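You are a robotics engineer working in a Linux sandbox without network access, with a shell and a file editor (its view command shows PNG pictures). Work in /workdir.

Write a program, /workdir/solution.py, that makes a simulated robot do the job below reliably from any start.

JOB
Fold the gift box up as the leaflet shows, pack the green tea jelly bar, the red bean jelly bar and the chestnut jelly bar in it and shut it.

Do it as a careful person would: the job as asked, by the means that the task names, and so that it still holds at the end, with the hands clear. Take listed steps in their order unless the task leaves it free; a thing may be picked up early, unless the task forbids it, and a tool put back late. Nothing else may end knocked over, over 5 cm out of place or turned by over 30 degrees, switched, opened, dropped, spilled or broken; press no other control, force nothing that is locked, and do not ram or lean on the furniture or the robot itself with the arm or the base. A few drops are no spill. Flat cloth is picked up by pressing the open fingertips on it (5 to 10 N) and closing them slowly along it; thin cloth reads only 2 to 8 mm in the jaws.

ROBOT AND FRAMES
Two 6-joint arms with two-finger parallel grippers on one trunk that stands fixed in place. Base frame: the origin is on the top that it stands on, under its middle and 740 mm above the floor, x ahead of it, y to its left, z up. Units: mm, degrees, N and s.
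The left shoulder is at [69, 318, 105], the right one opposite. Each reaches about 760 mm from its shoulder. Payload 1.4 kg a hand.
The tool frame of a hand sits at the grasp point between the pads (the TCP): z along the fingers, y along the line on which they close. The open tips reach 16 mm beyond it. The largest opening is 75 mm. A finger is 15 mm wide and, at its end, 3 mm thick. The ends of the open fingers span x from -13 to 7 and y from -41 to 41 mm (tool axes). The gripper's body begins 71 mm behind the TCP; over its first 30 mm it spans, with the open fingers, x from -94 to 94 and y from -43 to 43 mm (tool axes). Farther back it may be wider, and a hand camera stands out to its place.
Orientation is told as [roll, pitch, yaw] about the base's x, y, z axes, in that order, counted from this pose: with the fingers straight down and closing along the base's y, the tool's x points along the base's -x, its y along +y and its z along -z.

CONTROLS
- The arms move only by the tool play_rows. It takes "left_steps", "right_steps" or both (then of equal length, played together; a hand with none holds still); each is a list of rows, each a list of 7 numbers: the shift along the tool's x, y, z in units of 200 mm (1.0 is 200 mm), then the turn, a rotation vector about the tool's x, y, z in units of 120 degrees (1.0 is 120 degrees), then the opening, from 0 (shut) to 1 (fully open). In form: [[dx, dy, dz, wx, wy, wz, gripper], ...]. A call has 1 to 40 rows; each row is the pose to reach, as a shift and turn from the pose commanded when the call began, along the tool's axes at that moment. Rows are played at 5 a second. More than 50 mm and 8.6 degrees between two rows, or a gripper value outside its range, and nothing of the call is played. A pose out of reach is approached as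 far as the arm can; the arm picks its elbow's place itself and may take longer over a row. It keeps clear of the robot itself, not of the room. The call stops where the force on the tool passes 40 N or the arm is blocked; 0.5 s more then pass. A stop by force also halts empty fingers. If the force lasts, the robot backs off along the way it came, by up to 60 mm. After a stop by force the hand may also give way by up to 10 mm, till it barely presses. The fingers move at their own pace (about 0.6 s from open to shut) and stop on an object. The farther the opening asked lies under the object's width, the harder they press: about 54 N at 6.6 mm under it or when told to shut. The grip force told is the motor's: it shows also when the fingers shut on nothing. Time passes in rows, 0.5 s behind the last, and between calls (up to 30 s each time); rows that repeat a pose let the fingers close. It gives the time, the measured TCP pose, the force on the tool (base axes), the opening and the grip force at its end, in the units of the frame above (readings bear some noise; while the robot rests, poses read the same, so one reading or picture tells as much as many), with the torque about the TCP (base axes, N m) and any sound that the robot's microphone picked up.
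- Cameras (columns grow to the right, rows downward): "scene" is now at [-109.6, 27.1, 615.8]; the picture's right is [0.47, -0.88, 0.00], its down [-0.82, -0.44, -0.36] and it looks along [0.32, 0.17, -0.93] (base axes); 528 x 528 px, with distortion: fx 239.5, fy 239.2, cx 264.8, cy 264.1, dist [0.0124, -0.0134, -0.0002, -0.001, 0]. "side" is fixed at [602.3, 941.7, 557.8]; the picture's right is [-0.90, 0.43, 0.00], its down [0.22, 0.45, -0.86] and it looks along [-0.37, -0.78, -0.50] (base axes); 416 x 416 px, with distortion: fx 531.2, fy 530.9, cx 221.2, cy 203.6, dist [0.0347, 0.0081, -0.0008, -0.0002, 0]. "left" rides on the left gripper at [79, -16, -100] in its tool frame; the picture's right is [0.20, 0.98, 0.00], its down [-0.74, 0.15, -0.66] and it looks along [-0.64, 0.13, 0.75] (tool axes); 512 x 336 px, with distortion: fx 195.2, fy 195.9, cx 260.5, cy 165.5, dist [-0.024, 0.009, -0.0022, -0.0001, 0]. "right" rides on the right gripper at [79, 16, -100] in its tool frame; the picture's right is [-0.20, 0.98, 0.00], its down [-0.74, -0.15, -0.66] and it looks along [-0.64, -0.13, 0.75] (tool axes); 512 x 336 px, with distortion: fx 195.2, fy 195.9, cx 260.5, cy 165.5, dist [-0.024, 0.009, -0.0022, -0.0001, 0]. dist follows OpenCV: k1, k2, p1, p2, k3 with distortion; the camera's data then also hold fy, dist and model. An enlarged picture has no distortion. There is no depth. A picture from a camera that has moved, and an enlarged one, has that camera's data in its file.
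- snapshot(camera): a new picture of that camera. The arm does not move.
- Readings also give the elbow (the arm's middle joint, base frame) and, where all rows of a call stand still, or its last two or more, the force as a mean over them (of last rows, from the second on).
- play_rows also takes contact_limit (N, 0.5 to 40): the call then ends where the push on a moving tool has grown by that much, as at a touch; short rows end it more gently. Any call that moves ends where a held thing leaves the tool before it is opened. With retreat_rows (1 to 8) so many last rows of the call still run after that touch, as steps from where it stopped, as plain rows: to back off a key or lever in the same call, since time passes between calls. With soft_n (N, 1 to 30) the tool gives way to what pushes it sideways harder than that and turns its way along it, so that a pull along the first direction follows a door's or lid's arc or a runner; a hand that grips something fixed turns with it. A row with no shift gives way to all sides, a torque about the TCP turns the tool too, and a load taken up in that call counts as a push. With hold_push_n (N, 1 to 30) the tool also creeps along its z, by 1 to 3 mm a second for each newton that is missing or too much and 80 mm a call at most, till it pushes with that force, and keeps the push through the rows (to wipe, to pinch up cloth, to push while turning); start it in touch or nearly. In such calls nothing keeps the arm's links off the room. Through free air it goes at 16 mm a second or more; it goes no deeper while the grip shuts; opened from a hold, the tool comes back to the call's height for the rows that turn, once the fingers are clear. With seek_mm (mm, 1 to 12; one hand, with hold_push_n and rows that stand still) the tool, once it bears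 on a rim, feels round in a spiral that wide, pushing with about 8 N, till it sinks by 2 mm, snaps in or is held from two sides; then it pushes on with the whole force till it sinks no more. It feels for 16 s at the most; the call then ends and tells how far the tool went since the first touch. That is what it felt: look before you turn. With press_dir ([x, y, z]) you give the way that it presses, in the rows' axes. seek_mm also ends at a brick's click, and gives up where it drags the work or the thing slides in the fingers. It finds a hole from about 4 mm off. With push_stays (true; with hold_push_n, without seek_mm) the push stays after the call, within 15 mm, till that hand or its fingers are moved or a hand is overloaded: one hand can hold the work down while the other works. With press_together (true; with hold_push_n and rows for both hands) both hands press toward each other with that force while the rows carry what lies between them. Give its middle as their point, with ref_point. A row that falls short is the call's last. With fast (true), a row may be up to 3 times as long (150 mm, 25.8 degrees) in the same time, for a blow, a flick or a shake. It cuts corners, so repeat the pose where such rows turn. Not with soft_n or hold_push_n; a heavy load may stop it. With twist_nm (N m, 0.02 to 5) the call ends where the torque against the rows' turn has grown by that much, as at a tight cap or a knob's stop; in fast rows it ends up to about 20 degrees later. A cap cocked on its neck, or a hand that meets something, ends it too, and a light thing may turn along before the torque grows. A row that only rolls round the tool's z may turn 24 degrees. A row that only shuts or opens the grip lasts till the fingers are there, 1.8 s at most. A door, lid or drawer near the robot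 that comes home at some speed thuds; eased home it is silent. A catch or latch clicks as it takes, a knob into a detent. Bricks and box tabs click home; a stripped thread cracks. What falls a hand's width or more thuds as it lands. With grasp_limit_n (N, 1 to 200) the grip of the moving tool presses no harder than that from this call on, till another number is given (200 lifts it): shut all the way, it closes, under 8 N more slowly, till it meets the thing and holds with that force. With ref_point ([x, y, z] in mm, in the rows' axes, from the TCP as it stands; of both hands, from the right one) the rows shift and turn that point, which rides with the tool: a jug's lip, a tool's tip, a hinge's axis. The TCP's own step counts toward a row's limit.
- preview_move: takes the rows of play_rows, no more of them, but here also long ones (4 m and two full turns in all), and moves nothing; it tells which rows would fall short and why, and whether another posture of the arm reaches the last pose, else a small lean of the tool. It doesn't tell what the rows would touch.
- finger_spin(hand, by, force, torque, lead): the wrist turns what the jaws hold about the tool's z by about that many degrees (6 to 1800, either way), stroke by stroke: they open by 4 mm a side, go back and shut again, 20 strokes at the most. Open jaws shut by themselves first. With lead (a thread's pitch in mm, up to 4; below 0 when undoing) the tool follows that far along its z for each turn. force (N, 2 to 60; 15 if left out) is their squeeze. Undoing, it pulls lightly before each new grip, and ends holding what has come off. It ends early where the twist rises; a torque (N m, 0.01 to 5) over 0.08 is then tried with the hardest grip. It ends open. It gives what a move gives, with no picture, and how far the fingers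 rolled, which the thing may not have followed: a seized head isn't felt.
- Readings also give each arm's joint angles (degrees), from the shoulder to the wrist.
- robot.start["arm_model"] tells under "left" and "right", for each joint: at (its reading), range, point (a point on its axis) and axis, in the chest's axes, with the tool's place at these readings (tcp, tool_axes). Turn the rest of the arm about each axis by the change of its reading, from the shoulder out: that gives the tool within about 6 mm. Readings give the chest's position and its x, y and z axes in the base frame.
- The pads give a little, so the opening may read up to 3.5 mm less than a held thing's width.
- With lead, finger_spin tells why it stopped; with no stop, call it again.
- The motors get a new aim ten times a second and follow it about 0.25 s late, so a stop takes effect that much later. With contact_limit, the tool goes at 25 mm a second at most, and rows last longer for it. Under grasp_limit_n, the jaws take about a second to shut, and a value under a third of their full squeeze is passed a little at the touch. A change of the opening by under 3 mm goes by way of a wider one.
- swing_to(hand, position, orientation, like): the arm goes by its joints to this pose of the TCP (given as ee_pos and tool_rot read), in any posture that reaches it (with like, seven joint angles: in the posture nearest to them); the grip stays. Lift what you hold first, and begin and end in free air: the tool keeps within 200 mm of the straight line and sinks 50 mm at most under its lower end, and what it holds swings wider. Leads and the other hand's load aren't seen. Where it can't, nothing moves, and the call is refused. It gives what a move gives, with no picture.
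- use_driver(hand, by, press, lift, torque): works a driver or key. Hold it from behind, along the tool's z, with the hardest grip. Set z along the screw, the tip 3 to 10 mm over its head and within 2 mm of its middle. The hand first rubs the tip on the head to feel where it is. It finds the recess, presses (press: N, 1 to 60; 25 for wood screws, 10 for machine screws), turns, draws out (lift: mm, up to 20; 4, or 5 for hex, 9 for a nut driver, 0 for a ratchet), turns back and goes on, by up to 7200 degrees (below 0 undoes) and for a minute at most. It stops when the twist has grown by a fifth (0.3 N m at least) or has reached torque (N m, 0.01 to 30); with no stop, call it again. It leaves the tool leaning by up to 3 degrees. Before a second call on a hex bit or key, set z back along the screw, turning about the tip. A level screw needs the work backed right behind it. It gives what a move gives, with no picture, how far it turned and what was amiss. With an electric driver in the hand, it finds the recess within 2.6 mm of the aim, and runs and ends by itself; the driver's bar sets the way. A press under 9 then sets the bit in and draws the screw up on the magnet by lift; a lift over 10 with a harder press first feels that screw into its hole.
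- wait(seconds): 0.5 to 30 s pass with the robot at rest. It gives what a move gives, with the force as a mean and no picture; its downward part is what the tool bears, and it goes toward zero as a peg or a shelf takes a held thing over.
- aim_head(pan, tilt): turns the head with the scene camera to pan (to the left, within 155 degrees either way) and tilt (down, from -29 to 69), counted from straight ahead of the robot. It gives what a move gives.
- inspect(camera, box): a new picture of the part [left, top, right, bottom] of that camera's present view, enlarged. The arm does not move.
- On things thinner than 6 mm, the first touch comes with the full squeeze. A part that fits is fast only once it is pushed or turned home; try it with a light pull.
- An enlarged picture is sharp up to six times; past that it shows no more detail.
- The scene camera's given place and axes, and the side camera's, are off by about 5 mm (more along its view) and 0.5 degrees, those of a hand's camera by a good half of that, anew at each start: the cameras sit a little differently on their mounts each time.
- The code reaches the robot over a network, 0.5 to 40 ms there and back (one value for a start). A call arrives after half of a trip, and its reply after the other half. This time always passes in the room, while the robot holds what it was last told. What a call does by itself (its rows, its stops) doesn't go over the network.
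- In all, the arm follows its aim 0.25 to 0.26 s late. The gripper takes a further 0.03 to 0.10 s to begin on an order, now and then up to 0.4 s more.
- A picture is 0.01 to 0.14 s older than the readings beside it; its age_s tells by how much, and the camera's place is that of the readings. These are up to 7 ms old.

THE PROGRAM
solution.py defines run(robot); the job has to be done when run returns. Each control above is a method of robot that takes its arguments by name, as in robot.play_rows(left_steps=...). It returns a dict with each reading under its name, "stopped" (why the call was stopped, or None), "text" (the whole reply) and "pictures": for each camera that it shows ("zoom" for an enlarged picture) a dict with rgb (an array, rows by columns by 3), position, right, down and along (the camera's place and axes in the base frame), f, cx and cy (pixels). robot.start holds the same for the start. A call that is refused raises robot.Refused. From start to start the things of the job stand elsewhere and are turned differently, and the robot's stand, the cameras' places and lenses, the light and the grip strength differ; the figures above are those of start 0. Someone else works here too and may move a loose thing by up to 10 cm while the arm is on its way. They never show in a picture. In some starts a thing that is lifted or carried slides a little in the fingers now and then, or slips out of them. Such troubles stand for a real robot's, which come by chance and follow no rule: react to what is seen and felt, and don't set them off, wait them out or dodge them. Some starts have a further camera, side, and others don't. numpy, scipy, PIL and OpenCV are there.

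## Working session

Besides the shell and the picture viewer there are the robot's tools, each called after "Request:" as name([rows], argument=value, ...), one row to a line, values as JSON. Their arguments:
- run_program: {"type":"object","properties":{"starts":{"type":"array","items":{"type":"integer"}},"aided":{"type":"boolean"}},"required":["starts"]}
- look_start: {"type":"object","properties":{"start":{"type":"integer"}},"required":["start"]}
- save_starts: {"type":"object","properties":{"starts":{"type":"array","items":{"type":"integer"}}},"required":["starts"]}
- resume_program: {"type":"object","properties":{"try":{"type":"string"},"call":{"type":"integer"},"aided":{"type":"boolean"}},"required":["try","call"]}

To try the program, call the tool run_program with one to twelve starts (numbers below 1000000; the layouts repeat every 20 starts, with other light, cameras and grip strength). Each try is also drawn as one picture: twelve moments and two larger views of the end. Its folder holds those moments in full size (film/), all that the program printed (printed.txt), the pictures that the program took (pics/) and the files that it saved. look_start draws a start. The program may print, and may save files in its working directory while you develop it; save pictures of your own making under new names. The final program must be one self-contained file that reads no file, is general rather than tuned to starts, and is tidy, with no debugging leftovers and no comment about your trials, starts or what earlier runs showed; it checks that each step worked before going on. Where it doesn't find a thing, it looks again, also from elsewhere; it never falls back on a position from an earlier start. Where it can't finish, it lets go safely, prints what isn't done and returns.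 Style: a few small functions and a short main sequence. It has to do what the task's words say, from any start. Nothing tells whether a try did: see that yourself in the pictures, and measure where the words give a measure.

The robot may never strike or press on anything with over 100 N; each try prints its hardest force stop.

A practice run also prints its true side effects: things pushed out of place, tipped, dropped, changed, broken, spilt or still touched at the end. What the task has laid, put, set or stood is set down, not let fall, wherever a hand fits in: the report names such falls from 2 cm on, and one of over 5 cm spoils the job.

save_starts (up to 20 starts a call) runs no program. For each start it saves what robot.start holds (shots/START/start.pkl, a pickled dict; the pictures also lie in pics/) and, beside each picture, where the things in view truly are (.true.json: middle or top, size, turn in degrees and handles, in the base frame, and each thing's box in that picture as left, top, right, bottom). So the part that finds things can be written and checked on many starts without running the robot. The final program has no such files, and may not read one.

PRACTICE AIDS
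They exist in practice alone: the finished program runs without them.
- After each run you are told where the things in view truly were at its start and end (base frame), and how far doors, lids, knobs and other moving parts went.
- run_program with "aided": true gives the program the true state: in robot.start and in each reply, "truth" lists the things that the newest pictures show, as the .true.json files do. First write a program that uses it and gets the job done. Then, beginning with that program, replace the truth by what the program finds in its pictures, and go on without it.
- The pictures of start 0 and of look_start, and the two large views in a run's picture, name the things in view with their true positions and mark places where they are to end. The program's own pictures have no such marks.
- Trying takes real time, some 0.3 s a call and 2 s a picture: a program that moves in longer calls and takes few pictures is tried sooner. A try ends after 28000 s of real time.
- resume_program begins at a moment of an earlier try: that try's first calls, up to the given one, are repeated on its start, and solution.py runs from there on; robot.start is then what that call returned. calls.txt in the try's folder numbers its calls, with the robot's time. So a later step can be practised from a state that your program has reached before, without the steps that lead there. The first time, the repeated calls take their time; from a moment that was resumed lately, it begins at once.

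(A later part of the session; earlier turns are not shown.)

```bash
cd /workdir; cat src/b_card.py
```

```text
# ---------------------------------------------------------------- the card and how it is seen

def card_panels():
    """For each panel of the flat card: its parent, a point on its crease, the crease's axis, its outline."""
    def both(half):
        return half + [(x, -y) for x, y in reversed(half)]

    panels = {
        'floor': (None, (0, 0), (0, 0), both([(56, 95.5), (-56, 95.5)])),
        'front': ('floor', (-56, 0), (0, 1), both([(-56, 93), (-107.5, 93), (-107.5, 10.5), (-100, 7.5), (-97, 1)])),
        'back': ('floor', (56, 0), (0, -1), both([(56, 93), (107.5, 93)])),
        'lid': ('back', (107.5, 0), (0, -1), both([(107.5, 88), (216, 88)])),
        'tuck': ('lid', (216, 0), (0, -1), both([(216, 83), (241, 83), (252, 80), (260, 72), (263, 61)])),
    }
    ear = [(58, 93), (58, 141), (62, 144.5), (90.5, 144.5), (104, 120), (106, 93)]
    wing = [(109.5, 88), (110.5, 94), (114, 101), (121, 109), (131, 117), (143, 124.5), (155, 131), (196, 131), (212, 88)]
    for hand, side in SIDE.items():
        for name, parent, outline in (
                ('front ear', 'front', [(-x, y) for x, y in ear]), ('back ear', 'back', ear), ('wing', 'lid', wing),
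                ('side', 'floor', [(56.5, 95.5), (56.5, 147), (-56.5, 147), (-56.5, 95.5)]),
                ('rim', f'{hand} side', [(54, 147), (53.7, 152), (-53.7, 152), (-54, 147)]),
                ('lining', f'{hand} rim', [(53.7, 152), (51, 202), (-51, 202), (-53.7, 152)])):
            outline = [(x, side * y) for x, y in outline]
            panels[f'{hand} {name}'] = parent, (0, outline[0][1]), (side, 0), outline
    return panels


def card_tables():
    """A map of the flat card (two pixels to the mm) and points along its panels' outlines."""
    chart, samples = np.full((1200, 1200), 255, np.uint8), []
    for index, (*_, outline) in enumerate(PANELS.values()):
        corners = np.array(outline, float)
        cv2.fillPoly(chart, [np.int32(corners * 2 + 600)], index)
        for a, b in zip(corners, np.roll(corners, -1, axis=0)):
            count = int(np.linalg.norm(b - a) / 4)
            samples += [(index, *a + (b - a) * (k + 0.5) / count, 1, *unit(b - a), 0) for k in range(count)]
    samples = np.array(samples)
    return chart, samples[:, 0].astype(int), samples[:, 1:4], samples[:, 4:]


PANELS = card_panels()
CHART, EDGE_PANEL, EDGE_POINT, EDGE_DIRECTION = card_tables()


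def fold(angles):
    """Turn and shift of every panel of the card folded by these angles."""
    placed = {None: (np.eye(3), np.zeros(3))}
    creases = turn([vec(*axis, 0) * angles.get(name, 0) for name, (_, _, axis, _) in PANELS.items()])
    for (name, (parent, point, _, _)), crease in zip(PANELS.items(), creases):
        (axes, shift), point = placed[parent], vec(*point, 1)
        placed[name] = axes @ crease, shift + axes @ (point - crease @ point)
    return [np.array([placed[name][k] for name in PANELS]) for k in (0, 1)]


def first_panel(eye, points, turns, shifts):
    """The first panel on the line of sight through each point, or -1."""
    eyes = np.einsum('kji,kj->ki', turns, eye - shifts)[:, None]
    rays = np.einsum('kji,nj->kni', turns, points - eye)
    depth = (1 - eyes[..., 2]) / (rays[..., 2] + 1e-9)
    spot = np.clip((eyes + depth[..., None] * rays) * 2 + 600.5, 0, 1199).astype(int)
    hit = (CHART[spot[..., 1], spot[..., 0]] == np.arange(len(turns))[:, None]) & (depth > 0)
    return np.where(hit.any(axis=0), np.where(hit, depth, np.inf).argmin(axis=0), -1)


def edges_in_sight(eye, angles):
    """The edges that show from the eye: panel, flat point, flat point just outside, whether it is an outline."""
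    turns, shifts = fold(angles)
    axes = turns[EDGE_PANEL]
    points = np.einsum('nij,nj->ni', axes, EDGE_POINT) + shifts[EDGE_PANEL]
    across = unit(np.cross(points - eye, np.einsum('nij,nj->ni', axes, EDGE_DIRECTION)))
    one, two = (first_panel(eye, points + gap * across, turns, shifts) for gap in (2.5, -2.5))
    beyond = np.where(one == EDGE_PANEL, two, one)
    across = np.einsum('nji,nj->ni', axes, across * np.where(one == EDGE_PANEL, -1, 1)[:, None])
    facing = turns[:, :, 2] * np.sign(((eye - shifts) * turns[:, :, 2]).sum(axis=1))[:, None]
    bent = (facing[EDGE_PANEL] * facing[beyond]).sum(axis=1) < 0.8
    steep = unit(eye - points)[:, 2] > 0.38
    seen = ((one == EDGE_PANEL) != (two == EDGE_PANEL)) & ((beyond < 0) | bent) & steep
    flat = EDGE_POINT + np.sign(across) * vec(0, 0, 1) * (beyond < 0)[:, None]
    return EDGE_PANEL[seen], flat[seen], (flat + across)[seen], beyond[seen] < 0


class View:
    """A picture with its camera; tone holds how card-like (not wood-like) and how bright each pixel is."""

    def __init__(self, picture, shading=1):
        self.picture, self.rgb = picture, picture['rgb']
        self.eye = np.array(picture['position'], float)
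        self.axes = Rotation.from_matrix(np.array([picture[k] for k in ('right', 'down', 'along')]).T).as_matrix()
        red, green, blue = cv2.split(np.log(self.rgb.astype(np.float32) + 12))
        pale, bright = (green + blue) / 2 - red, (red + green + blue) / 3
        dark = cv2.erode(cv2.GaussianBlur(bright, (0, 0), 1), np.ones((3, 3))) < np.percentile(bright, 85) - 0.9
        pale[dark] = np.percentile(pale[~dark], 90)
        self.tone = cv2.merge([pale, shading * bright])

    def correct(self, change, pivot, shift):
        self.eye, self.axes = pivot + change @ (self.eye - pivot) + shift, change @ self.axes
        return self

    def pixels(self, points):
        local = (points - self.eye) @ self.axes
        x, y = (local[..., k] / np.maximum(local[..., 2], 0.45 * np.linalg.norm(local, axis=-1)) for k in (0, 1))
        k1, k2, p1, p2, k3 = self.picture.get('dist', [0] * 5)
        r = x * x + y * y
        scale = 1 + r * (k1 + r * (k2 + r * k3))
        x, y = x * scale + 2 * p1 * x * y + p2 * (r + 2 * x * x), y * scale + 2 * p2 * x * y + p1 * (r + 2 * y * y)
        f = self.picture['f']
        return np.stack([f * x + self.picture['cx'], self.picture.get('fy', f) * y + self.picture['cy']], axis=-1)

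    def inside(self, pixels):
        return ((pixels > 4) & (pixels < vec(*self.rgb.shape[1::-1]) - 5)).all(axis=-1)


def sample(image, pixels):
    return cv2.remap(image, pixels.astype(np.float32), None, cv2.INTER_LINEAR, borderMode=cv2.BORDER_REPLICATE)


def edge_strength(change, outline):
    """How much a change of tone across an edge, from inside to outside, looks like the card's (0 to 1)."""
    power = (np.maximum(-change[..., 0], 0) * outline / 0.06) ** 2 + (change[..., 1] / 0.3) ** 2
    return power / (1 + power)


class CardFit:
    """The card's model laid on a view.

    Its state is a turn about the pivot, a shift, and the angles of the loose creases.
    """

    def __init__(self, view, frame, angles, pivot, spread, loose=None):
        self.view, self.frame, self.pivot, self.given, self.loose = view, frame, pivot, angles, loose or {}
        self.spread = vec(*spread, *self.loose.values())
        self.state = np.zeros(len(self.spread))
        self.information, self.quality = None, 0

    def angles(self, state):
        return {**self.given, **{name: self.given.get(name, 0) + change for name, change in zip(self.loose, state[6:])}}

    def to_world(self, points, states):
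        points = points @ self.frame.axes.T + self.frame.origin - self.pivot
        return points @ np.swapaxes(turn(states[..., :3]), -1, -2) + self.pivot + states[..., None, 3:6]

    def edges(self, state):
        eye = self.pivot + (self.view.eye - self.pivot - state[3:6]) @ turn(state[:3])
        return edges_in_sight((eye - self.frame.origin) @ self.frame.axes, self.angles(state))

    def project(self, panels, flat, state, poses=None):
        turns, shifts = fold(self.angles(state))
        points = np.einsum('nij,nj->ni', turns[panels], flat) + shifts[panels]
        return self.view.pixels(self.to_world(points, state if poses is None else poses))

    def scores(self, tone, gap, state, poses, every=1):
        """The summed edge strength with the card in each of these poses."""
        panels, flat, outer, outline = (part[::every] for part in self.edges(state))
        normal = gap * unit(self.project(panels, outer, state) - self.project(panels, flat, state))
        pixels = self.project(panels, flat, state, poses)
        strength = edge_strength(sample(tone, pixels + normal) - sample(tone, pixels - normal), outline)
        return (strength * self.view.inside(pixels)).sum(axis=-1)

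    def search(self, count):
        """Find the pose roughly, among random ones and then among ever nearer neighbours of the best."""
        random, tone = np.random.default_rng(0), cv2.GaussianBlur(self.view.tone, (0, 0), 2.5)
        poses = self.state[:6] + random.normal(size=(count, 6)) * self.spread[:6] * 0.8
        for shrink in 0.3 * 0.65 ** np.arange(7):
            scores = np.concatenate([self.scores(tone, 3.5, self.state, part, 2)
                                     for part in np.array_split(poses, len(poses) // 2000 + 1)])
            best = poses[np.argsort(-scores)[:20]]
            scatter = np.minimum(self.spread[:6], vec(8, 8, 8, 25, 25, 25)) * shrink
            poses = np.vstack([best, best[random.integers(20, size=300)] + random.normal(size=(300, 6)) * scatter])
        self.state[:6] = best[0]
        return self

    def refine(self):
        """Pull the model's edges onto the strongest edges near them."""
        tone = cv2.GaussianBlur(self.view.tone, (0, 0), 0.7)
        for reach in (6, 5, 4, 3, 3, 2.5):
            panels, flat, outer, outline = self.edges(self.state)
            pixels = self.project(panels, flat, self.state)
            normal = unit(self.project(panels, outer, self.state) - pixels)
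            steps = np.arange(-reach - 2, reach + 2.1, 0.25)
            profile = sample(tone, pixels[:, None] + steps[:, None] * normal[:, None])
            slope = gaussian_filter1d(profile, 3, axis=1, order=1)[:, 8:-8]
            strength = edge_strength(14 * slope, outline[:, None])
            peak, inside = strength.argmax(axis=1), self.view.inside(pixels)
            found = strength.max(axis=1) * inside * (peak > 0) * (peak < strength.shape[1] - 1)
            target = pixels + steps[8 + peak, None] * normal

            def miss(state):
                return ((self.project(panels, flat, state) - target) * normal).sum(axis=1)

            before = miss(self.state)
            jacobian = np.stack([(miss(self.state + nudge / 100) - before) * 100 for nudge in np.eye(len(self.state))], 1)
            for _ in range(3):
                error = miss(self.state)
                weight = found / (1 + (5 * error / reach) ** 2)
                self.information = jacobian.T @ (weight[:, None] * jacobian) + np.diag(self.spread ** -2)
                pull = jacobian.T @ (weight * error) + self.state / self.spread ** 2
                self.state = self.state - np.linalg.solve(self.information, pull)
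        self.quality = ((found > 0.15) & (np.abs(error) < 1.5)).sum() / max(inside.sum(), 60)
        return self

    def found_frame(self):
        origin, ahead = self.to_world(vec((0, 0, 0), (1, 0, 0)), self.state)
        return Frame(*origin[:2], np.degrees(np.arctan2(*(ahead - origin)[1::-1])))
```

```bash
cd /workdir; cat src/c_job.py; cat src/d_walls.py
```

```text
# ---------------------------------------------------------------- the work place

class Bench(Rig):
    """The robot with what it knows about the box and the table."""

    def __init__(self, robot):
        super().__init__(robot)
        self.box, self.angles, self.edge = Frame(190, 0, 180), {}, None
        self.levelling = np.eye(3), np.zeros(3), np.zeros(3)
        self.call('aim_head', pan=0, tilt=69)
        self.overview = self.call('snapshot', camera='scene')['pictures']['scene']

    def way(self, hand, *place, **pose):
        return self.box.way(hand, place, **pose)

    def zoom(self, middle, half):
        """An enlarged picture from the head of the square of that half width around a point."""
        whole = View(self.overview)
        size = half * self.overview['f'] / ((middle - whole.eye) @ whole.axes[:, 2])
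        spot = np.clip(whole.pixels(middle), size, vec(*whole.rgb.shape[1::-1]) - size)
        reply = self.call('inspect', camera='scene', box=[int(v) for v in (*spot - size, *spot + size)])
        return View(reply['pictures']['zoom']).correct(*self.levelling)

    def hand_view(self, hand):
        """A picture from a hand's camera, with the camera put where it truly is."""
        view, arm = View(self.call('snapshot', camera=hand)['pictures'][hand], shading=0), self.arms[hand]
        (tcp, axes), (true_tcp, true_axes) = self.read_pose(hand), arm.true_pose(self.joints(hand))
        view.correct(turn(axes @ arm.mount[:3]), view.eye, axes @ arm.mount[3:])
        return view.correct(true_axes @ axes.T, tcp, true_tcp - tcp)

    def look(self, **loose):
        """Measure the box's place and the named creases (each with its doubt), searching wider if need be."""
        loose = {name.replace('_', ' '): doubt for name, doubt in loose.items()}
        for half, doubt, count in ((270, (5, 10, 10), 2000), (400, (18, 65, 65), 30000)):
            view = self.zoom(self.box.origin + vec(0, 0, 30), half)
            fit = CardFit(view, self.box, self.angles, self.box.origin, (0.01, 0.01, *doubt, 0.01), loose)
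            if fit.search(count).refine().quality > 0.55:
                self.box, self.angles = fit.found_frame(), fit.angles(fit.state)
                return
        raise Trouble('the box is not to be seen')

    def aside(self, *hands):
        """Take free hands up and out to their own sides."""
        self.move({hand: [self.ways[hand].moved((0, 0, max(0, 85 - self.ways[hand].point[2]))),
                          Frame(0, 0, 0).way(hand, (290, 270, 110), lean=(0, 15), camera=150)] for hand in hands})


def find_card(bench):
    """Find the flat card and the table's front edge, and level the head camera's view on the card."""
    bench.move({hand: [Frame(0, 0, 0).way(hand, (350, 330, 105), camera=180)] for hand in HANDS})
    for half in (430, 520):
        view = bench.zoom(bench.box.origin, half)
        fit = CardFit(view, bench.box, {}, bench.box.origin, (0.01, 0.01, 24, 60, 150, 0.01)).search(60000)
        rough = fit.found_frame()
        fit = CardFit(bench.zoom(rough.at(LEFT, 50, 0, 0), 270), rough, {}, rough.origin, (0.7, 0.7, 3, 8, 8, 7))
        if fit.search(2000).refine().quality > 0.6:
            break
    else:
        raise Trouble('the flat card is not to be seen')
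    bench.box = fit.found_frame()
    middle = rough.origin + fit.state[3:6]
    bench.levelling = bench.box.axes @ (turn(fit.state[:3]) @ rough.axes).T, middle, bench.box.origin - middle
    xs, ys = np.meshgrid(np.arange(200.0, 480), np.arange(-200.0, 200, 5))
    bright = sample(view.tone, view.correct(*bench.levelling).pixels(np.dstack([xs, ys, 0 * xs])))[..., 1]
    bench.edge = np.median(xs[0, gaussian_filter1d(bright, 2, axis=1, order=1).argmin(axis=1)])


def arm_errors(bench, hand, view):
    """How the arm's 15 errors turn and shift its camera about the TCP."""
    arm = bench.arms[hand]
    tcp, axes, jacobian = arm.forward(bench.joints(hand))
    effect = np.zeros((6, 15))
    effect[:3, :6], effect[3:, :6], effect[3:, 6:9] = jacobian[3:], np.radians(jacobian[:3]), np.eye(3)
    effect[:3, 9:12], effect[3:, 9:12], effect[3:, 12:] = axes, np.radians(np.cross(axes.T, tcp - view.eye)).T, axes
    return tcp, effect


def calibrate(bench, hand):
    """Look at the flat card from several poses and work out the arm's errors."""
    over, sights = Frame(230, 0.6 * bench.box.y, 0), []
    for *place, lean, camera in ((10, 100, 80, (10, 45), 180), (-40, 40, 80, (10, 25), 180),
                                 (-40, 100, 120, (-35, 45), 180), (10, -20, 80, (-35, 0), 140),
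                                 (60, -20, 120, (-35, 45), 35), (-40, 100, 80, (-35, 25), 35),
                                 (10, 40, 80, (10, 0), 35), (10, 80, 90, (0, 20), 100)):
        bench.go(hand, over.way(hand, place, lean, camera))
        view = bench.hand_view(hand)
        sights.append((view, *arm_errors(bench, hand, view)))
    bench.aside(hand)
    errors, agreeing = fit_errors(bench.box, sights)
    if agreeing < 5:
        raise Trouble(f'the {hand} camera does not see the card where the head does')
    arm = bench.arms[hand]
    arm.offsets, arm.foot, arm.mount = errors[:6], errors[6:9], errors[9:]
    bench.ways[hand] = bench.where(hand)


def fit_errors(card, sights):
    """The errors that best explain where the card shows in the pictures, and how many pictures agree."""
    errors, prior = np.zeros(15), np.diag(vec(*[0.6] * 3, *[3] * 3, *[12] * 3, *[0.4] * 3, *[3.5] * 3) ** -2)
    for doubt in (vec(2.5, 2.5, 2.5, 7, 7, 7), vec(0.8, 0.8, 0.8, 3, 3, 3)):
        terms = []
        for view, tcp, effect in sights:
            guess = effect @ errors
            view = View(view.picture, shading=0).correct(turn(guess[:3]), tcp, guess[3:])
            fit = CardFit(view, card, {}, tcp + guess[3:], doubt).search(1500).refine()
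            seen = np.linalg.inv(fit.information - np.diag(0.99 / doubt ** 2))
            weight = np.linalg.inv(seen + np.diag(vec(0.2, 0.2, 0.2, 0.7, 0.7, 0.7) ** 2))
            terms.append((effect, guess - seen @ fit.information @ fit.state, weight))
        trust = np.ones(len(terms))
        for _ in range(8):
            errors = np.linalg.solve(prior + sum(t * e.T @ w @ e for t, (e, _, w) in zip(trust, terms)),
                                     sum(t * e.T @ w @ x for t, (e, x, w) in zip(trust, terms)))
            trust = 1 / (1 + vec(*[(x - e @ errors) @ w @ (x - e @ errors) for e, x, w in terms]) / 15)
    return errors, (trust > 0.35).sum()


# ---------------------------------------------------------------- holding and moving the box

def press_on(bench, hand, way, push):
    """Set the closed fingers down at a waypoint on the card and press."""
    bench.go(hand, way.drawn(85), way.drawn(10))
    bench.go(hand, way, replace(way, force=vec(0, 0, -push)), step=8, rest=1)


def lift_off(bench, hand):
    way = bench.ways[hand]
    bench.go(hand, way.moved(), way.moved((0, 0, 8)), step=8)
    bench.go(hand, way.drawn(85))


def let_go(bench, hand, width=30):
    way = bench.ways[hand]
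    bench.go(hand, way.opened(way.width), way.opened(width), step=15, rest=1)
    bench.go(hand, way.opened(width).drawn(75))


def pinch_front(bench, hand, place, **pose):
    """Take the front wall between the fingers, from above."""
    way = bench.way(hand, -57, *place, width=40, **pose)
    bench.go(hand, way.drawn(70), way)
    bench.go(hand, way.opened(0), rest=2)
    return way.opened(0)


def slide(bench, hand, goal):
    """Take the box, which the hand has hold of, along the table to the goal."""
    start, way = bench.box, bench.ways[hand].moved()
    swing, ways = goal.yaw - start.yaw, [way]
    for share in np.linspace(0, 1, int(abs(swing) / 7) + 2)[1:]:
        change, middle = turn([0, 0, swing * share]), start.origin + (goal.origin - start.origin) * share
        ways.append(Way(middle + change @ (way.point - start.origin), change @ way.axes))
    bench.go(hand, *ways, step=25, rest=1)
    bench.box = goal


def hold(bench, hand, goal=None):
    """Pinch the front wall, bring the box to the goal, and keep it pressed on the table."""
    pinch_front(bench, hand, (60, 22), lean=(0, 27))
    if goal:
        slide(bench, hand, Frame(goal.x, goal.y, bench.box.yaw + wrap(goal.yaw - bench.box.yaw)))
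    bench.go(hand, replace(bench.ways[hand], force=vec(0, 0, -14)), step=10, rest=1)


def work_place(bench, gap, y=0):
    """The box with its lid toward the table's edge and its middle so far from it."""
    return Frame(bench.edge - gap, y, 0)


# ---------------------------------------------------------------- front wall and back wall

def front_way(bench, hand, angle, push=1):
    """The finger's straight side bears on the front wall's edge, later its tip on the wall's face."""
    (c, s), at = cos_sin(angle), ramp(angle, (0, 20, 45, 72, 110, 150))
    lean = at(18, 18, 18, 18, 16, 12)
    lean_c, lean_s = cos_sin(lean)
    x, z = (51.5 * c - 14 * lean_s, 51.5 * s - 14 * lean_c) if angle < 72 else np.multiply(at(0, 0, 0, 38, 41, 43), (c, s))
    along, across = push * at(7, 5, 1, 0, 0, 0), push * at(3.5, 4, 4, 4, 4, 4.5)
    ahead = Frame(bench.box.x, bench.box.y, bench.box.yaw + 180)
    return ahead.way(hand, (56 + x + s + 7 * lean_c, 30, 1 + z - c - 7 * lean_s), (lean, at(8, 10, 15, 20, 22, 22)), 180,
                     force=(-along * c - across * s, 0, across * c - along * s))


def drag_to_edge(bench, hand):
    """With a finger on the box's floor, drag the card till its front wall hangs over the table's edge."""
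    for _ in range(5):
        lifted = front_way(bench, OTHER[hand], 0).point
        pull = vec(bench.edge + 30 - lifted[0], np.clip(bench.box.y, -60, 70) - bench.box.y, 0)
        ahead = Frame(bench.box.x, bench.box.y, bench.box.yaw + 180)
        way = ahead.way(hand, (-8, 42, 2), lean=(-15, 25))
        if abs(pull[0]) < 7:
            return way
        press_on(bench, hand, way, 8)
        pulling = replace(way, force=vec(0, 0, -8) + 3.5 * unit(pull))
        bench.go(hand, pulling, replace(pulling, point=way.point + 1.12 * pull), step=12)
        bench.go(hand, replace(bench.ways[hand], force=vec(0, 0, -6)))
        lift_off(bench, hand)
        bench.box = Frame(bench.box.x + pull[0], bench.box.y + pull[1], bench.box.yaw)
        bench.look()
    raise Trouble('the card does not follow the finger')


def fold_front_wall(bench):
    holder = LEFT if bench.box.y > 0 else RIGHT
    hand = OTHER[holder]
    press_on(bench, holder, drag_to_edge(bench, holder), 24)
    near = front_way(bench, hand, 0, push=0)
    out = near.moved(bench.box.along(hand, -14, 0, 0))
    bench.go(hand, out.moved((0, 0, 60)), out)
    bench.go(hand, near, *[front_way(bench, hand, a) for a in (0, 8, 16, 25, 35, 45, 58, 72)], step=8)
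    bench.go(hand, *[front_way(bench, hand, a) for a in (85, 100, 115, 130, 140, 149)], step=10, rest=1)
    bench.call('wait', seconds=14)
    bench.go(hand, *[front_way(bench, hand, a, push=0) for a in (140, 120, 100, 80)],
             front_way(bench, hand, 80, push=0).moved(bench.box.along(hand, -12, 0, 10)), step=15)
    lift_off(bench, holder)
    bench.aside(*HANDS)
    bench.angles['front'] = 88
    bench.look(front=20)


def turn_round(bench):
    """Turn the card by its front wall, in two grips, till the lid hangs over the table's edge."""
    goal = work_place(bench, 100)
    for camera, yaw in ((-90, 292), (90, 360)):
        bench.box = Frame(bench.box.x, bench.box.y, bench.box.yaw % 360)
        if camera > 0:
            bench.go(LEFT, *[bench.way(LEFT, -57, -35, 92, camera=c, width=30) for c in (-150, -210)])
        pinch_front(bench, LEFT, (-35, 22), camera=camera)
        slide(bench, LEFT, Frame(goal.x, goal.y, yaw))
        let_go(bench, LEFT)
        bench.look(front=8)


def lid_way(bench, hand, angle, push):
    """The finger lies behind the lid, and comes down onto the back wall as the fold deepens."""
    (c, s), at = cos_sin(angle), ramp(angle, (-9, 0, 30, 60, 90, 115, 135, 150))
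    reach = at(168, 168, 168, 150, 105, 65, 43, 43)
    return bench.way(hand, 56 + reach * c + 2 * s, at(68, 68, 66, 62, 58, 50, 40, 40), reach * s - 2 * c,
                     lean=(at(0, 0, 5, 15, 28, 24, 15, 10), at(60, 60, 62, 60, 45, 30, 22, 20)), camera=180,
                     force=(-push * s, 0, push * c))


def fold_back_wall(bench, hand=RIGHT):
    holder = OTHER[hand]
    press_on(bench, holder, bench.way(holder, 0, 170, 1, lean=(-3, 27), camera=197), 24)
    under = lid_way(bench, hand, -9, 0)
    bench.go(hand, under.moved(bench.box.along(hand, 0, 110, 110)), under.moved(bench.box.along(hand, 0, 60, 0)))
    bench.go(hand, under, *[lid_way(bench, hand, a, push) for a, push in (
        (0, 1), (15, 1.2), (30, 1.2), (45, 1.2), (60, 1.2), (75, 1.4), (90, 1.6), (103, 2), (115, 2.6), (125, 3.2), (135, 4))], step=22)
    bench.go(hand, lid_way(bench, hand, 143, 5), lid_way(bench, hand, 149, 6), step=8, rest=1)
    bench.call('wait', seconds=14)
    bench.go(hand, *[lid_way(bench, hand, a, 0) for a in (135, 115, 100, 90)],
             lid_way(bench, hand, 75, 0).moved(bench.box.along(hand, 15, 0, 0)),
             bench.way(hand, 50, 185, 90, lean=(15, 40), camera=180), step=30)
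    lift_off(bench, holder)
    bench.aside(*HANDS)
    bench.angles['back'] = 86
    bench.look(front=8, back=15, lid=8)


# ---------------------------------------------------------------- ears and side walls

def ear_way(bench, hand, end, angle, push=1.3):
    """The fingertip low on the far end of an ear; end is 1 for the back ear and -1 for the front one."""
    (c, s), at = cos_sin(angle), ramp(angle, (-25, 40, 95))
    lean, camera = ((-6, at(48, 52, 57)), 182) if end > 0 else ((at(-15, -12, -14), at(35, 45, 54)), at(200, 185, 180))
    return bench.way(hand, end * (58 - 42 * s + 5 * c), 93 + 42 * c + 5 * s, 14, lean=lean, camera=camera,
                     force=(-end * push * c, -push * s, 0))


def fold_ears(bench, hand):
    """Sweep each ear of this side round, then push both on into the box with the open fingers."""
    def both(y, width, z=16, push=0):
        at = ramp(y, (60, 130))
        return bench.way(hand, 0, y, z, lean=(at(-2, -10), at(22, 35)), width=width, force=(0, -push, 0))

    def off(way, *shift):
        return way.moved(bench.box.along(hand, *shift))

    front, back = ear_way(bench, hand, -1, -28, 0), ear_way(bench, hand, 1, -28, 0)
    bench.go(hand, off(front, -38, 0, 80), off(front, -38, 0, 0), front)
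    bench.go(hand, *[ear_way(bench, hand, -1, a) for a in (-10, 10, 30, 50, 70, 85, 95)], step=20)
    bench.go(hand, off(bench.ways[hand], 0, 75, 15), off(back, 0, 45, 10), back)
    bench.go(hand, *[ear_way(bench, hand, 1, a) for a in (-10, 10, 30, 50, 70, 85, 98)], step=20)
    bench.go(hand, off(bench.ways[hand], 0, 70, 25), both(150, 72, z=70))
    bench.go(hand, both(142, 72), both(120, 70), both(108, 48, push=1.5), both(90, 42, push=2), step=15)
    bench.go(hand, both(74, 48, push=1.5), both(64, 60, push=1), step=10, rest=1)
    bench.call('wait', seconds=10)
    bench.go(hand, both(64, 44), both(70, 30, z=68), step=25)
    bench.aside(hand)
    bench.angles.update({f'{hand} front ear': 86, f'{hand} back ear': 86})
    bench.look(front=5, back=8, lid=5, **{f'{hand} front ear': 15, f'{hand} back ear': 15})


def right_back_wall(bench, hand):
    """Push the back wall upright again by its lid."""
    bench.go(hand, bench.way(hand, 110, 175, 115, lean=(8, 55), camera=180), lid_way(bench, hand, 55, 0))
    bench.go(hand, *[lid_way(bench, hand, a, 1.2) for a in (65, 80, 90, 98)], step=20, rest=2)
    bench.go(hand, lid_way(bench, hand, 75, 0), bench.way(hand, 80, 180, 105, lean=(15, 48), camera=180))


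def raise_way(bench, hand, angle):
    """The inner finger under the side flap."""
    (c, s), at = cos_sin(angle), ramp(angle, (1, 15, 30, 50, 75, 100))
    reach = at(96, 92, 89, 88, 88, 88)
    return bench.way(hand, at(0, 0, 0, 0, -5, -10), 96 + reach * c, 1 + reach * s,
                     lean=(at(0, 0, 0, -5, -20, -24), at(54, 54, 50, 42, 36, 34)), camera=180,
                     force=(0, -1.3 * max(s, 0.4), 1.3 * c), pad=-1)


def roll_way(bench, hand, angle):
    """The inner finger rolls the lining over the rim while the outer one backs the side wall."""
    (c, s), at = cos_sin(angle), ramp(angle, (20, 45, 90, 120, 150, 180))
    reach = at(35, 36, 38, 40, 41, 41)
    return bench.way(hand, -10, 93 - reach * s + at(5, 4, 1, -1, -2, -3), 52 + reach * c + at(1, 2, 3, 1, 0, 0),
                     lean=(-24, at(35, 32, 22, 12, 5, 2)), camera=180, width=at(30, 52, 54, 44, 28, 7),
                     force=(0, at(-2.8, -2.2, 0, 0, 0, 0), at(-1, -2.2, -3, -1.5, 0, 0)), pad=-1)


def roll_side_wall(bench, hand):
    """The holding hand tips the box so that a finger gets under the flap; it is raised, rolled over and pinched."""
    holder = OTHER[hand]
    held, pivot = bench.ways[holder], bench.box.at(holder, 0, 95.5, 0)
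    tip = turn(bench.box.axes[:, 0] * -SIDE[holder] * 9)

    def under(y, z):
        return bench.way(hand, 0, y, z, lean=(0, 54), camera=180, pad=-1)

    bench.move({hand: [under(235, 60), under(228, 7)],
                holder: [held.moved(), Way(pivot + tip @ (held.point - pivot), tip @ held.axes)]}, rest=1)
    bench.go(hand, under(188, 7), step=20)
    bench.move({hand: [under(186, 12), raise_way(bench, hand, 15)], holder: [held.moved(), held]}, step=10, rest=1)
    bench.go(hand, *[raise_way(bench, hand, a) for a in (30, 45, 60, 75, 88, 100)], step=15, rest=1)
    bench.go(hand, *[roll_way(bench, hand, a) for a in (35, 50, 70, 90, 105, 120, 135, 150, 165)], step=12, rest=1)
    bench.go(hand, roll_way(bench, hand, 180), bench.way(hand, -10, 93, 11, lean=(-24, 2), camera=180), step=8, rest=3)
    snapped = bench.width(hand) < 10
    let_go(bench, hand)
    bench.angles.update({f'{hand} side': 88, f'{hand} rim': 85, f'{hand} lining': 95,
                         f'{hand} front ear': 90, f'{hand} back ear': 90})
    return snapped


def lock_side_wall(bench, hand):
    """Press on the rim till the lining's tabs click into the floor."""
    def rim(z, push=0):
        return bench.way(hand, -10, 92, z, lean=(-5, 8), force=(0, 0, -push))

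    bench.go(hand, rim(85), rim(60))
    bench.go(hand, rim(52, 2), rim(50, 16), step=8, rest=2)
    bench.go(hand, rim(56), rim(85), step=15)
```

```bash
cd /workdir; cat dry.py; cat dv.py; cat viz.py
```

```text
"""dry run: python3 dry.py [x y yaw] -> warns about joint limits / self collision along the commanded rows"""
import sys,pickle,re,runpy,inspect,io,contextlib,os
import numpy as np
from lib import *
from kin import Kin
SG={'left':1,'right':-1}
def seg(P,a,b): t=np.clip((P-a)@(b-a)/((b-a)@(b-a)),0,1); return np.linalg.norm(P-a-t*(b-a))
def margins(K,q):
    """smallest margins: joints (deg), camera-own base (mm), arm-arm (mm)"""
    out={}; P={}
    for h in q:
        p,R,_,J,_=K[h].fk(q[h],True); c=p+R@A(88,-16*SG[h],-112); m=K[h].margin(q[h])
        out[f'{h[0]}J{m.argmin()+1}']=m.min()*2; out[h[0]+'elbow']=2*(165-q[h][2]); out[h[0]+'cam']=min(seg(c,J[1],J[2])-70,np.linalg.norm(c-(60,300*SG[h],70))-98)
        out[h[0]+'pole']=np.linalg.norm(c[:2])-70
        P[h]=np.array([p+R@A(-44,0,z) for z in (-86,-140,-185)]+[J[3],J[4]]+[c])
    D=np.linalg.norm(P['left'][:,None]-P['right'],axis=-1); D[5]+=30; D[:,5]+=30; out['arms%d%d'%np.unravel_index(D.argmin(),D.shape)]=D.min()-110
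    return out
class Fake:
    class Refused(Exception): pass
    def __init__(s,box,cmd=None,start=0):
        s.start=pickle.load(open(f'/workdir/shots/{start}/start.pkl','rb')); s.K={h:Kin(s.start,h) for h in SG}; s.box=box; s.t=0; s.n=0
        s.q={h:np.array(s.start[h+'_joint angles'])[[0,1,3,4,5,6]] for h in SG}; s.w={h:75. for h in SG}
        s.c={h:(np.array(s.start[h+'_ee_pos']),rpy2R(s.start[h+'_tool_rot'])) for h in SG}
        if cmd:
            s.c=dict(cmd)
            for h in SG: s.q[h]=s.K[h].ik(*cmd[h],A(-30*SG[h],20,110,50,60,0))[0]
        s.start.update(s.reply())
    def reply(s):
        r=dict(stopped=None,text='',clock=s.t,truth=[dict(name='gift box',centre=[*s.box[:2],1],yaw=s.box[2]+90,tilt=0)])
        for h in SG: r.update({h+'_ee_pos':s.c[h][0],h+'_tool_rot':R2rpy(s.c[h][1]),h+'_joint angles':np.insert(s.q[h],2,0),h+'_force':[0,0,0],h+'_gripper_width':s.w[h]})
        return r
    def play_rows(s,**kw):
        c0=dict(s.c); n=len(kw.get('left_steps') or kw['right_steps']); worst={}
        for i in range(n):
            for h in SG:
                if kw.get(h+'_steps'):
                    r=np.array(kw[h+'_steps'][i]); p,R=c0[h]; s.c[h]=(p+R@r[:3]*200,R@rv(r[3:6]*120)); s.w[h]=r[6]*75
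                    s.q[h],e=s.K[h].ik(*s.c[h],s.q[h])
                    if e>1: worst[h+'IK']=(-e,i)
            for k,v in margins(s.K,s.q).items():
                if v<worst.get(k,(3,))[0]: worst[k]=(round(v),i+1)
        s.t+=n*.2+.5; s.n+=1
        if worst: print('WARN',[f'{f.function}:{f.lineno}' for f in inspect.stack()[3:5]],n,'rows',worst,file=sys.stderr)
        return s.reply()
    def wait(s,seconds): s.t+=seconds; return s.reply()
    def aim_head(s,**k): return s.reply()
    def snapshot(s,camera): return dict(pictures={camera:s.start['pictures'][camera]})
    def inspect(s,camera,box): return dict(pictures={'zoom':s.start['pictures'][camera]})
if __name__=='__main__':
    box=[float(x) for x in sys.argv[1:4]] or [270,0,180]
    m=re.search(r"at=\('(\d+)',(\d+)\)",open('solution.py').read())
    f=Fake(box,pickle.load(open(f'runs/{m[1]}_start0/st{m[2]}.pkl','rb'))[0] if m else None)
    run=runpy.run_path('solution.py')['run']; os.makedirs('tmp/dry',exist_ok=True); os.chdir('tmp/dry')
    with contextlib.redirect_stdout(io.StringIO()): run(f)
    print('sim s',round(f.t),'calls',f.n)
"""dev: draw fits"""
import numpy as np, cv2
from sol import *
def draw(F,k=1.5,text=''):
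    im=cv2.resize(F.view.rgb,None,fx=k,fy=k,interpolation=cv2.INTER_CUBIC); p,f,o,ol=F.edges(F.state); px=F.project(p,f,F.state)
    for (x,y),s in zip(px*k+(k-1)/2,ol):
        if abs(x)<3000 and abs(y)<3000: cv2.circle(im,(int(x*8),int(y*8)),8,(255,0,255) if s else (0,90,255),-1,cv2.LINE_AA,3)
    cv2.putText(im,f'{text} q{F.quality:.2f}',(4,16),0,.55,(255,255,0),1); return im
import numpy as np, json, cv2, sys, glob
from PIL import Image
def load(p):
    c=json.load(open(p.replace('.png','.json'))); c['rgb']=np.array(Image.open(p).convert('RGB')); return c
def project(c,P):
    P=np.asarray(P,float)-np.array(c['position'])
    x=P@np.array(c['right']); y=P@np.array(c['down']); z=P@np.array(c['along'])
    x=x/z;y=y/z
    if 'dist' in c:
        k1,k2,p1,p2,k3=c['dist']; r=x*x+y*y; k=1+k1*r+k2*r*r+k3*r**3
        x,y=x*k+2*p1*x*y+p2*(r+2*x*x),y*k+p1*(r+2*y*y)+2*p2*x*y
    return np.stack([c['f']*x+c['cx'],c.get('fy',c['f'])*y+c['cy']],-1)
def tile(paths,out,cols=3,h=528):
    ims=[np.array(Image.open(p).convert('RGB')) if isinstance(p,str) else p for p in paths]
    ims=[cv2.resize(i,(int(i.shape[1]*h/i.shape[0]),h),interpolation=cv2.INTER_AREA if i.shape[0]>h else cv2.INTER_CUBIC) for i in ims]
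    for i,p in zip(ims,paths):
        if isinstance(p,str): cv2.putText(i,p.split('/')[-1][:-4],(4,16),0,0.5,(255,255,0),1)
    rows=[np.hstack(ims[i:i+cols]) for i in range(0,len(ims),cols)]
    W=max(r.shape[1] for r in rows)
    Image.fromarray(np.vstack([np.pad(r,((0,0),(0,W-r.shape[1]),(0,0))) for r in rows])).save(out)
if __name__=='__main__':
    d=sorted(glob.glob('runs/*'))[-1] if sys.argv[1]=='last' else glob.glob('runs/'+sys.argv[1]+'*')[0]
    cols=int(sys.argv[2]); h=int(sys.argv[3])
    ps=[p for p in sorted(glob.glob(d+'/pics/*.png')) if '/000_' not in p]
    if len(sys.argv)>4: ps=eval('ps['+sys.argv[4]+']')
    print(d,len(ps)); tile(ps,'tmp/a.png',cols,h)
def overlay(c,polys,k=2,col=(255,0,255)):
    im=cv2.resize(c['rgb'],None,fx=k,fy=k,interpolation=cv2.INTER_CUBIC)
    for P in polys:
        Q=np.vstack([np.linspace(P[i],P[(i+1)%len(P)],6) for i in range(len(P))])
        if (((Q-c['position'])@np.array(c['along']))<10).any(): continue
        cv2.polylines(im,[np.int32((project(c,Q)*k+(k-1)/2)*16)],True,col,1,cv2.LINE_AA,4)
    return im
```

```bash
cd /workdir; wc -l steps.py; grep -n "^def " steps.py | awk -F'[ (]' '{print $1,$2}' | tr '\n' ' '; cat solution.py
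```

```text
347 steps.py
2:def cs 3:def hold 7:def release 9:def front 33:def park 34:def tyaw 36:def carry 45:def look 48:def park 50:def lidway 54:def hold2 57:def back 66:def back2 74:def earway 78:def bothway 79:def ears 90:def square 94:def sidelift 104:def raiseway 107:def rollway 110:def side 119:def restore 126:def tilted 130:def grabfront 133:def restore 138:def side 147:def letgo 149:def click 152:def onlid 155:def wingway 159:def tuckway 162:def forkway 164:def shutway 167:def along 168:def wing 176:def tuck 181:def fork 187:def shut 197:def forkway 199:def fork 204:def lower 209:def shutway 212:def shut 220:def fork 225:def lower 230:def lidpose 232:def tuckway 234:def forkway 236:def tuck 241:def fork 246:def wingway 250:def wing 258:def tuckway 260:def tuck 266:def fork 271:def tuck 276:def fork 283:def lidang 286:def shutway 289:def lidang 292:def forkway 294:def fork 298:def shutway 301:def shut 310:def tuckway 312:def tuck 317:def nest 321:def shut 333:def shift 335:def shut import sys; sys.path.insert(0,'/workdir')
from steps import *
POSES=[(-20,110,90,(0,10),180),(-30,110,80,(0,50),180),(-40,110,90,(-25,40),170),(0,110,80,(0,45),90),(-30,120,90,(-25,15),90),(10,120,90,(0,5),30),(20,110,70,(15,30),70),(0,120,60,(10,55),130),(0,120,50,(0,20),90),(-20,110,90,(0,10),180)]
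def run(robot):
    g=G(robot,off={L:np.zeros(6),R:np.zeros(6)}); g.k={h:Kin(robot.start,h) for h in (L,R)}; B=Frame(240,0,0); D=[]
    g.call('aim_head',pan=0,tilt=69)
    g.go(**{h:[B.way(h,110,330,105,(0,0),180)] for h in (L,R)})
    g.snap('scene'); D.append(('scene',g.cams['scene'])); t=g.T()['giftbox']
    D.append(('zoom',g.zoom('scene',A(*t['centre'])-A(30,0,0),290)))
    for P in POSES:
        g.go(**{h:[B.way(h,*P)] for h in (L,R)})
        for h in (L,R): D.append((h,g.snap(h),g.q(h),g.k[h].ik(*g.cmd[h],g.q(h))[0],np.array(g.r[h+'_force'])))
    T=[]
    for h in (L,R):
        o=OTHER[h]; g.go(**{o:[B.way(o,60,250,100,(0,10),150)]})
        for lean,cam in (((0,0),90),((0,50),180),((-25,20),90)):
            W=lambda z,F=0: Frame(*t['centre'][:2],0).way(h,25,0,z,lean,cam,F=(0,0,-F))
            g.go(**{h:[W(40)]}); q0=g.q(h); g.go(**{h:[W(-12)]},step=8,hold=1); T.append((h,lean,cam,g.q(h),g.k[h].ik(*g.cmd[h],g.q(h))[0],np.array(g.r[h+'_force']))); g.go(**{h:[W(40)]})
        g.go(**{h:[B.way(h,60,250,100,(0,10),150)]})
    pickle.dump(({k:v for k,v in robot.start.items() if k!='pictures'},t,D,T),open('cal.pkl','wb'))
```

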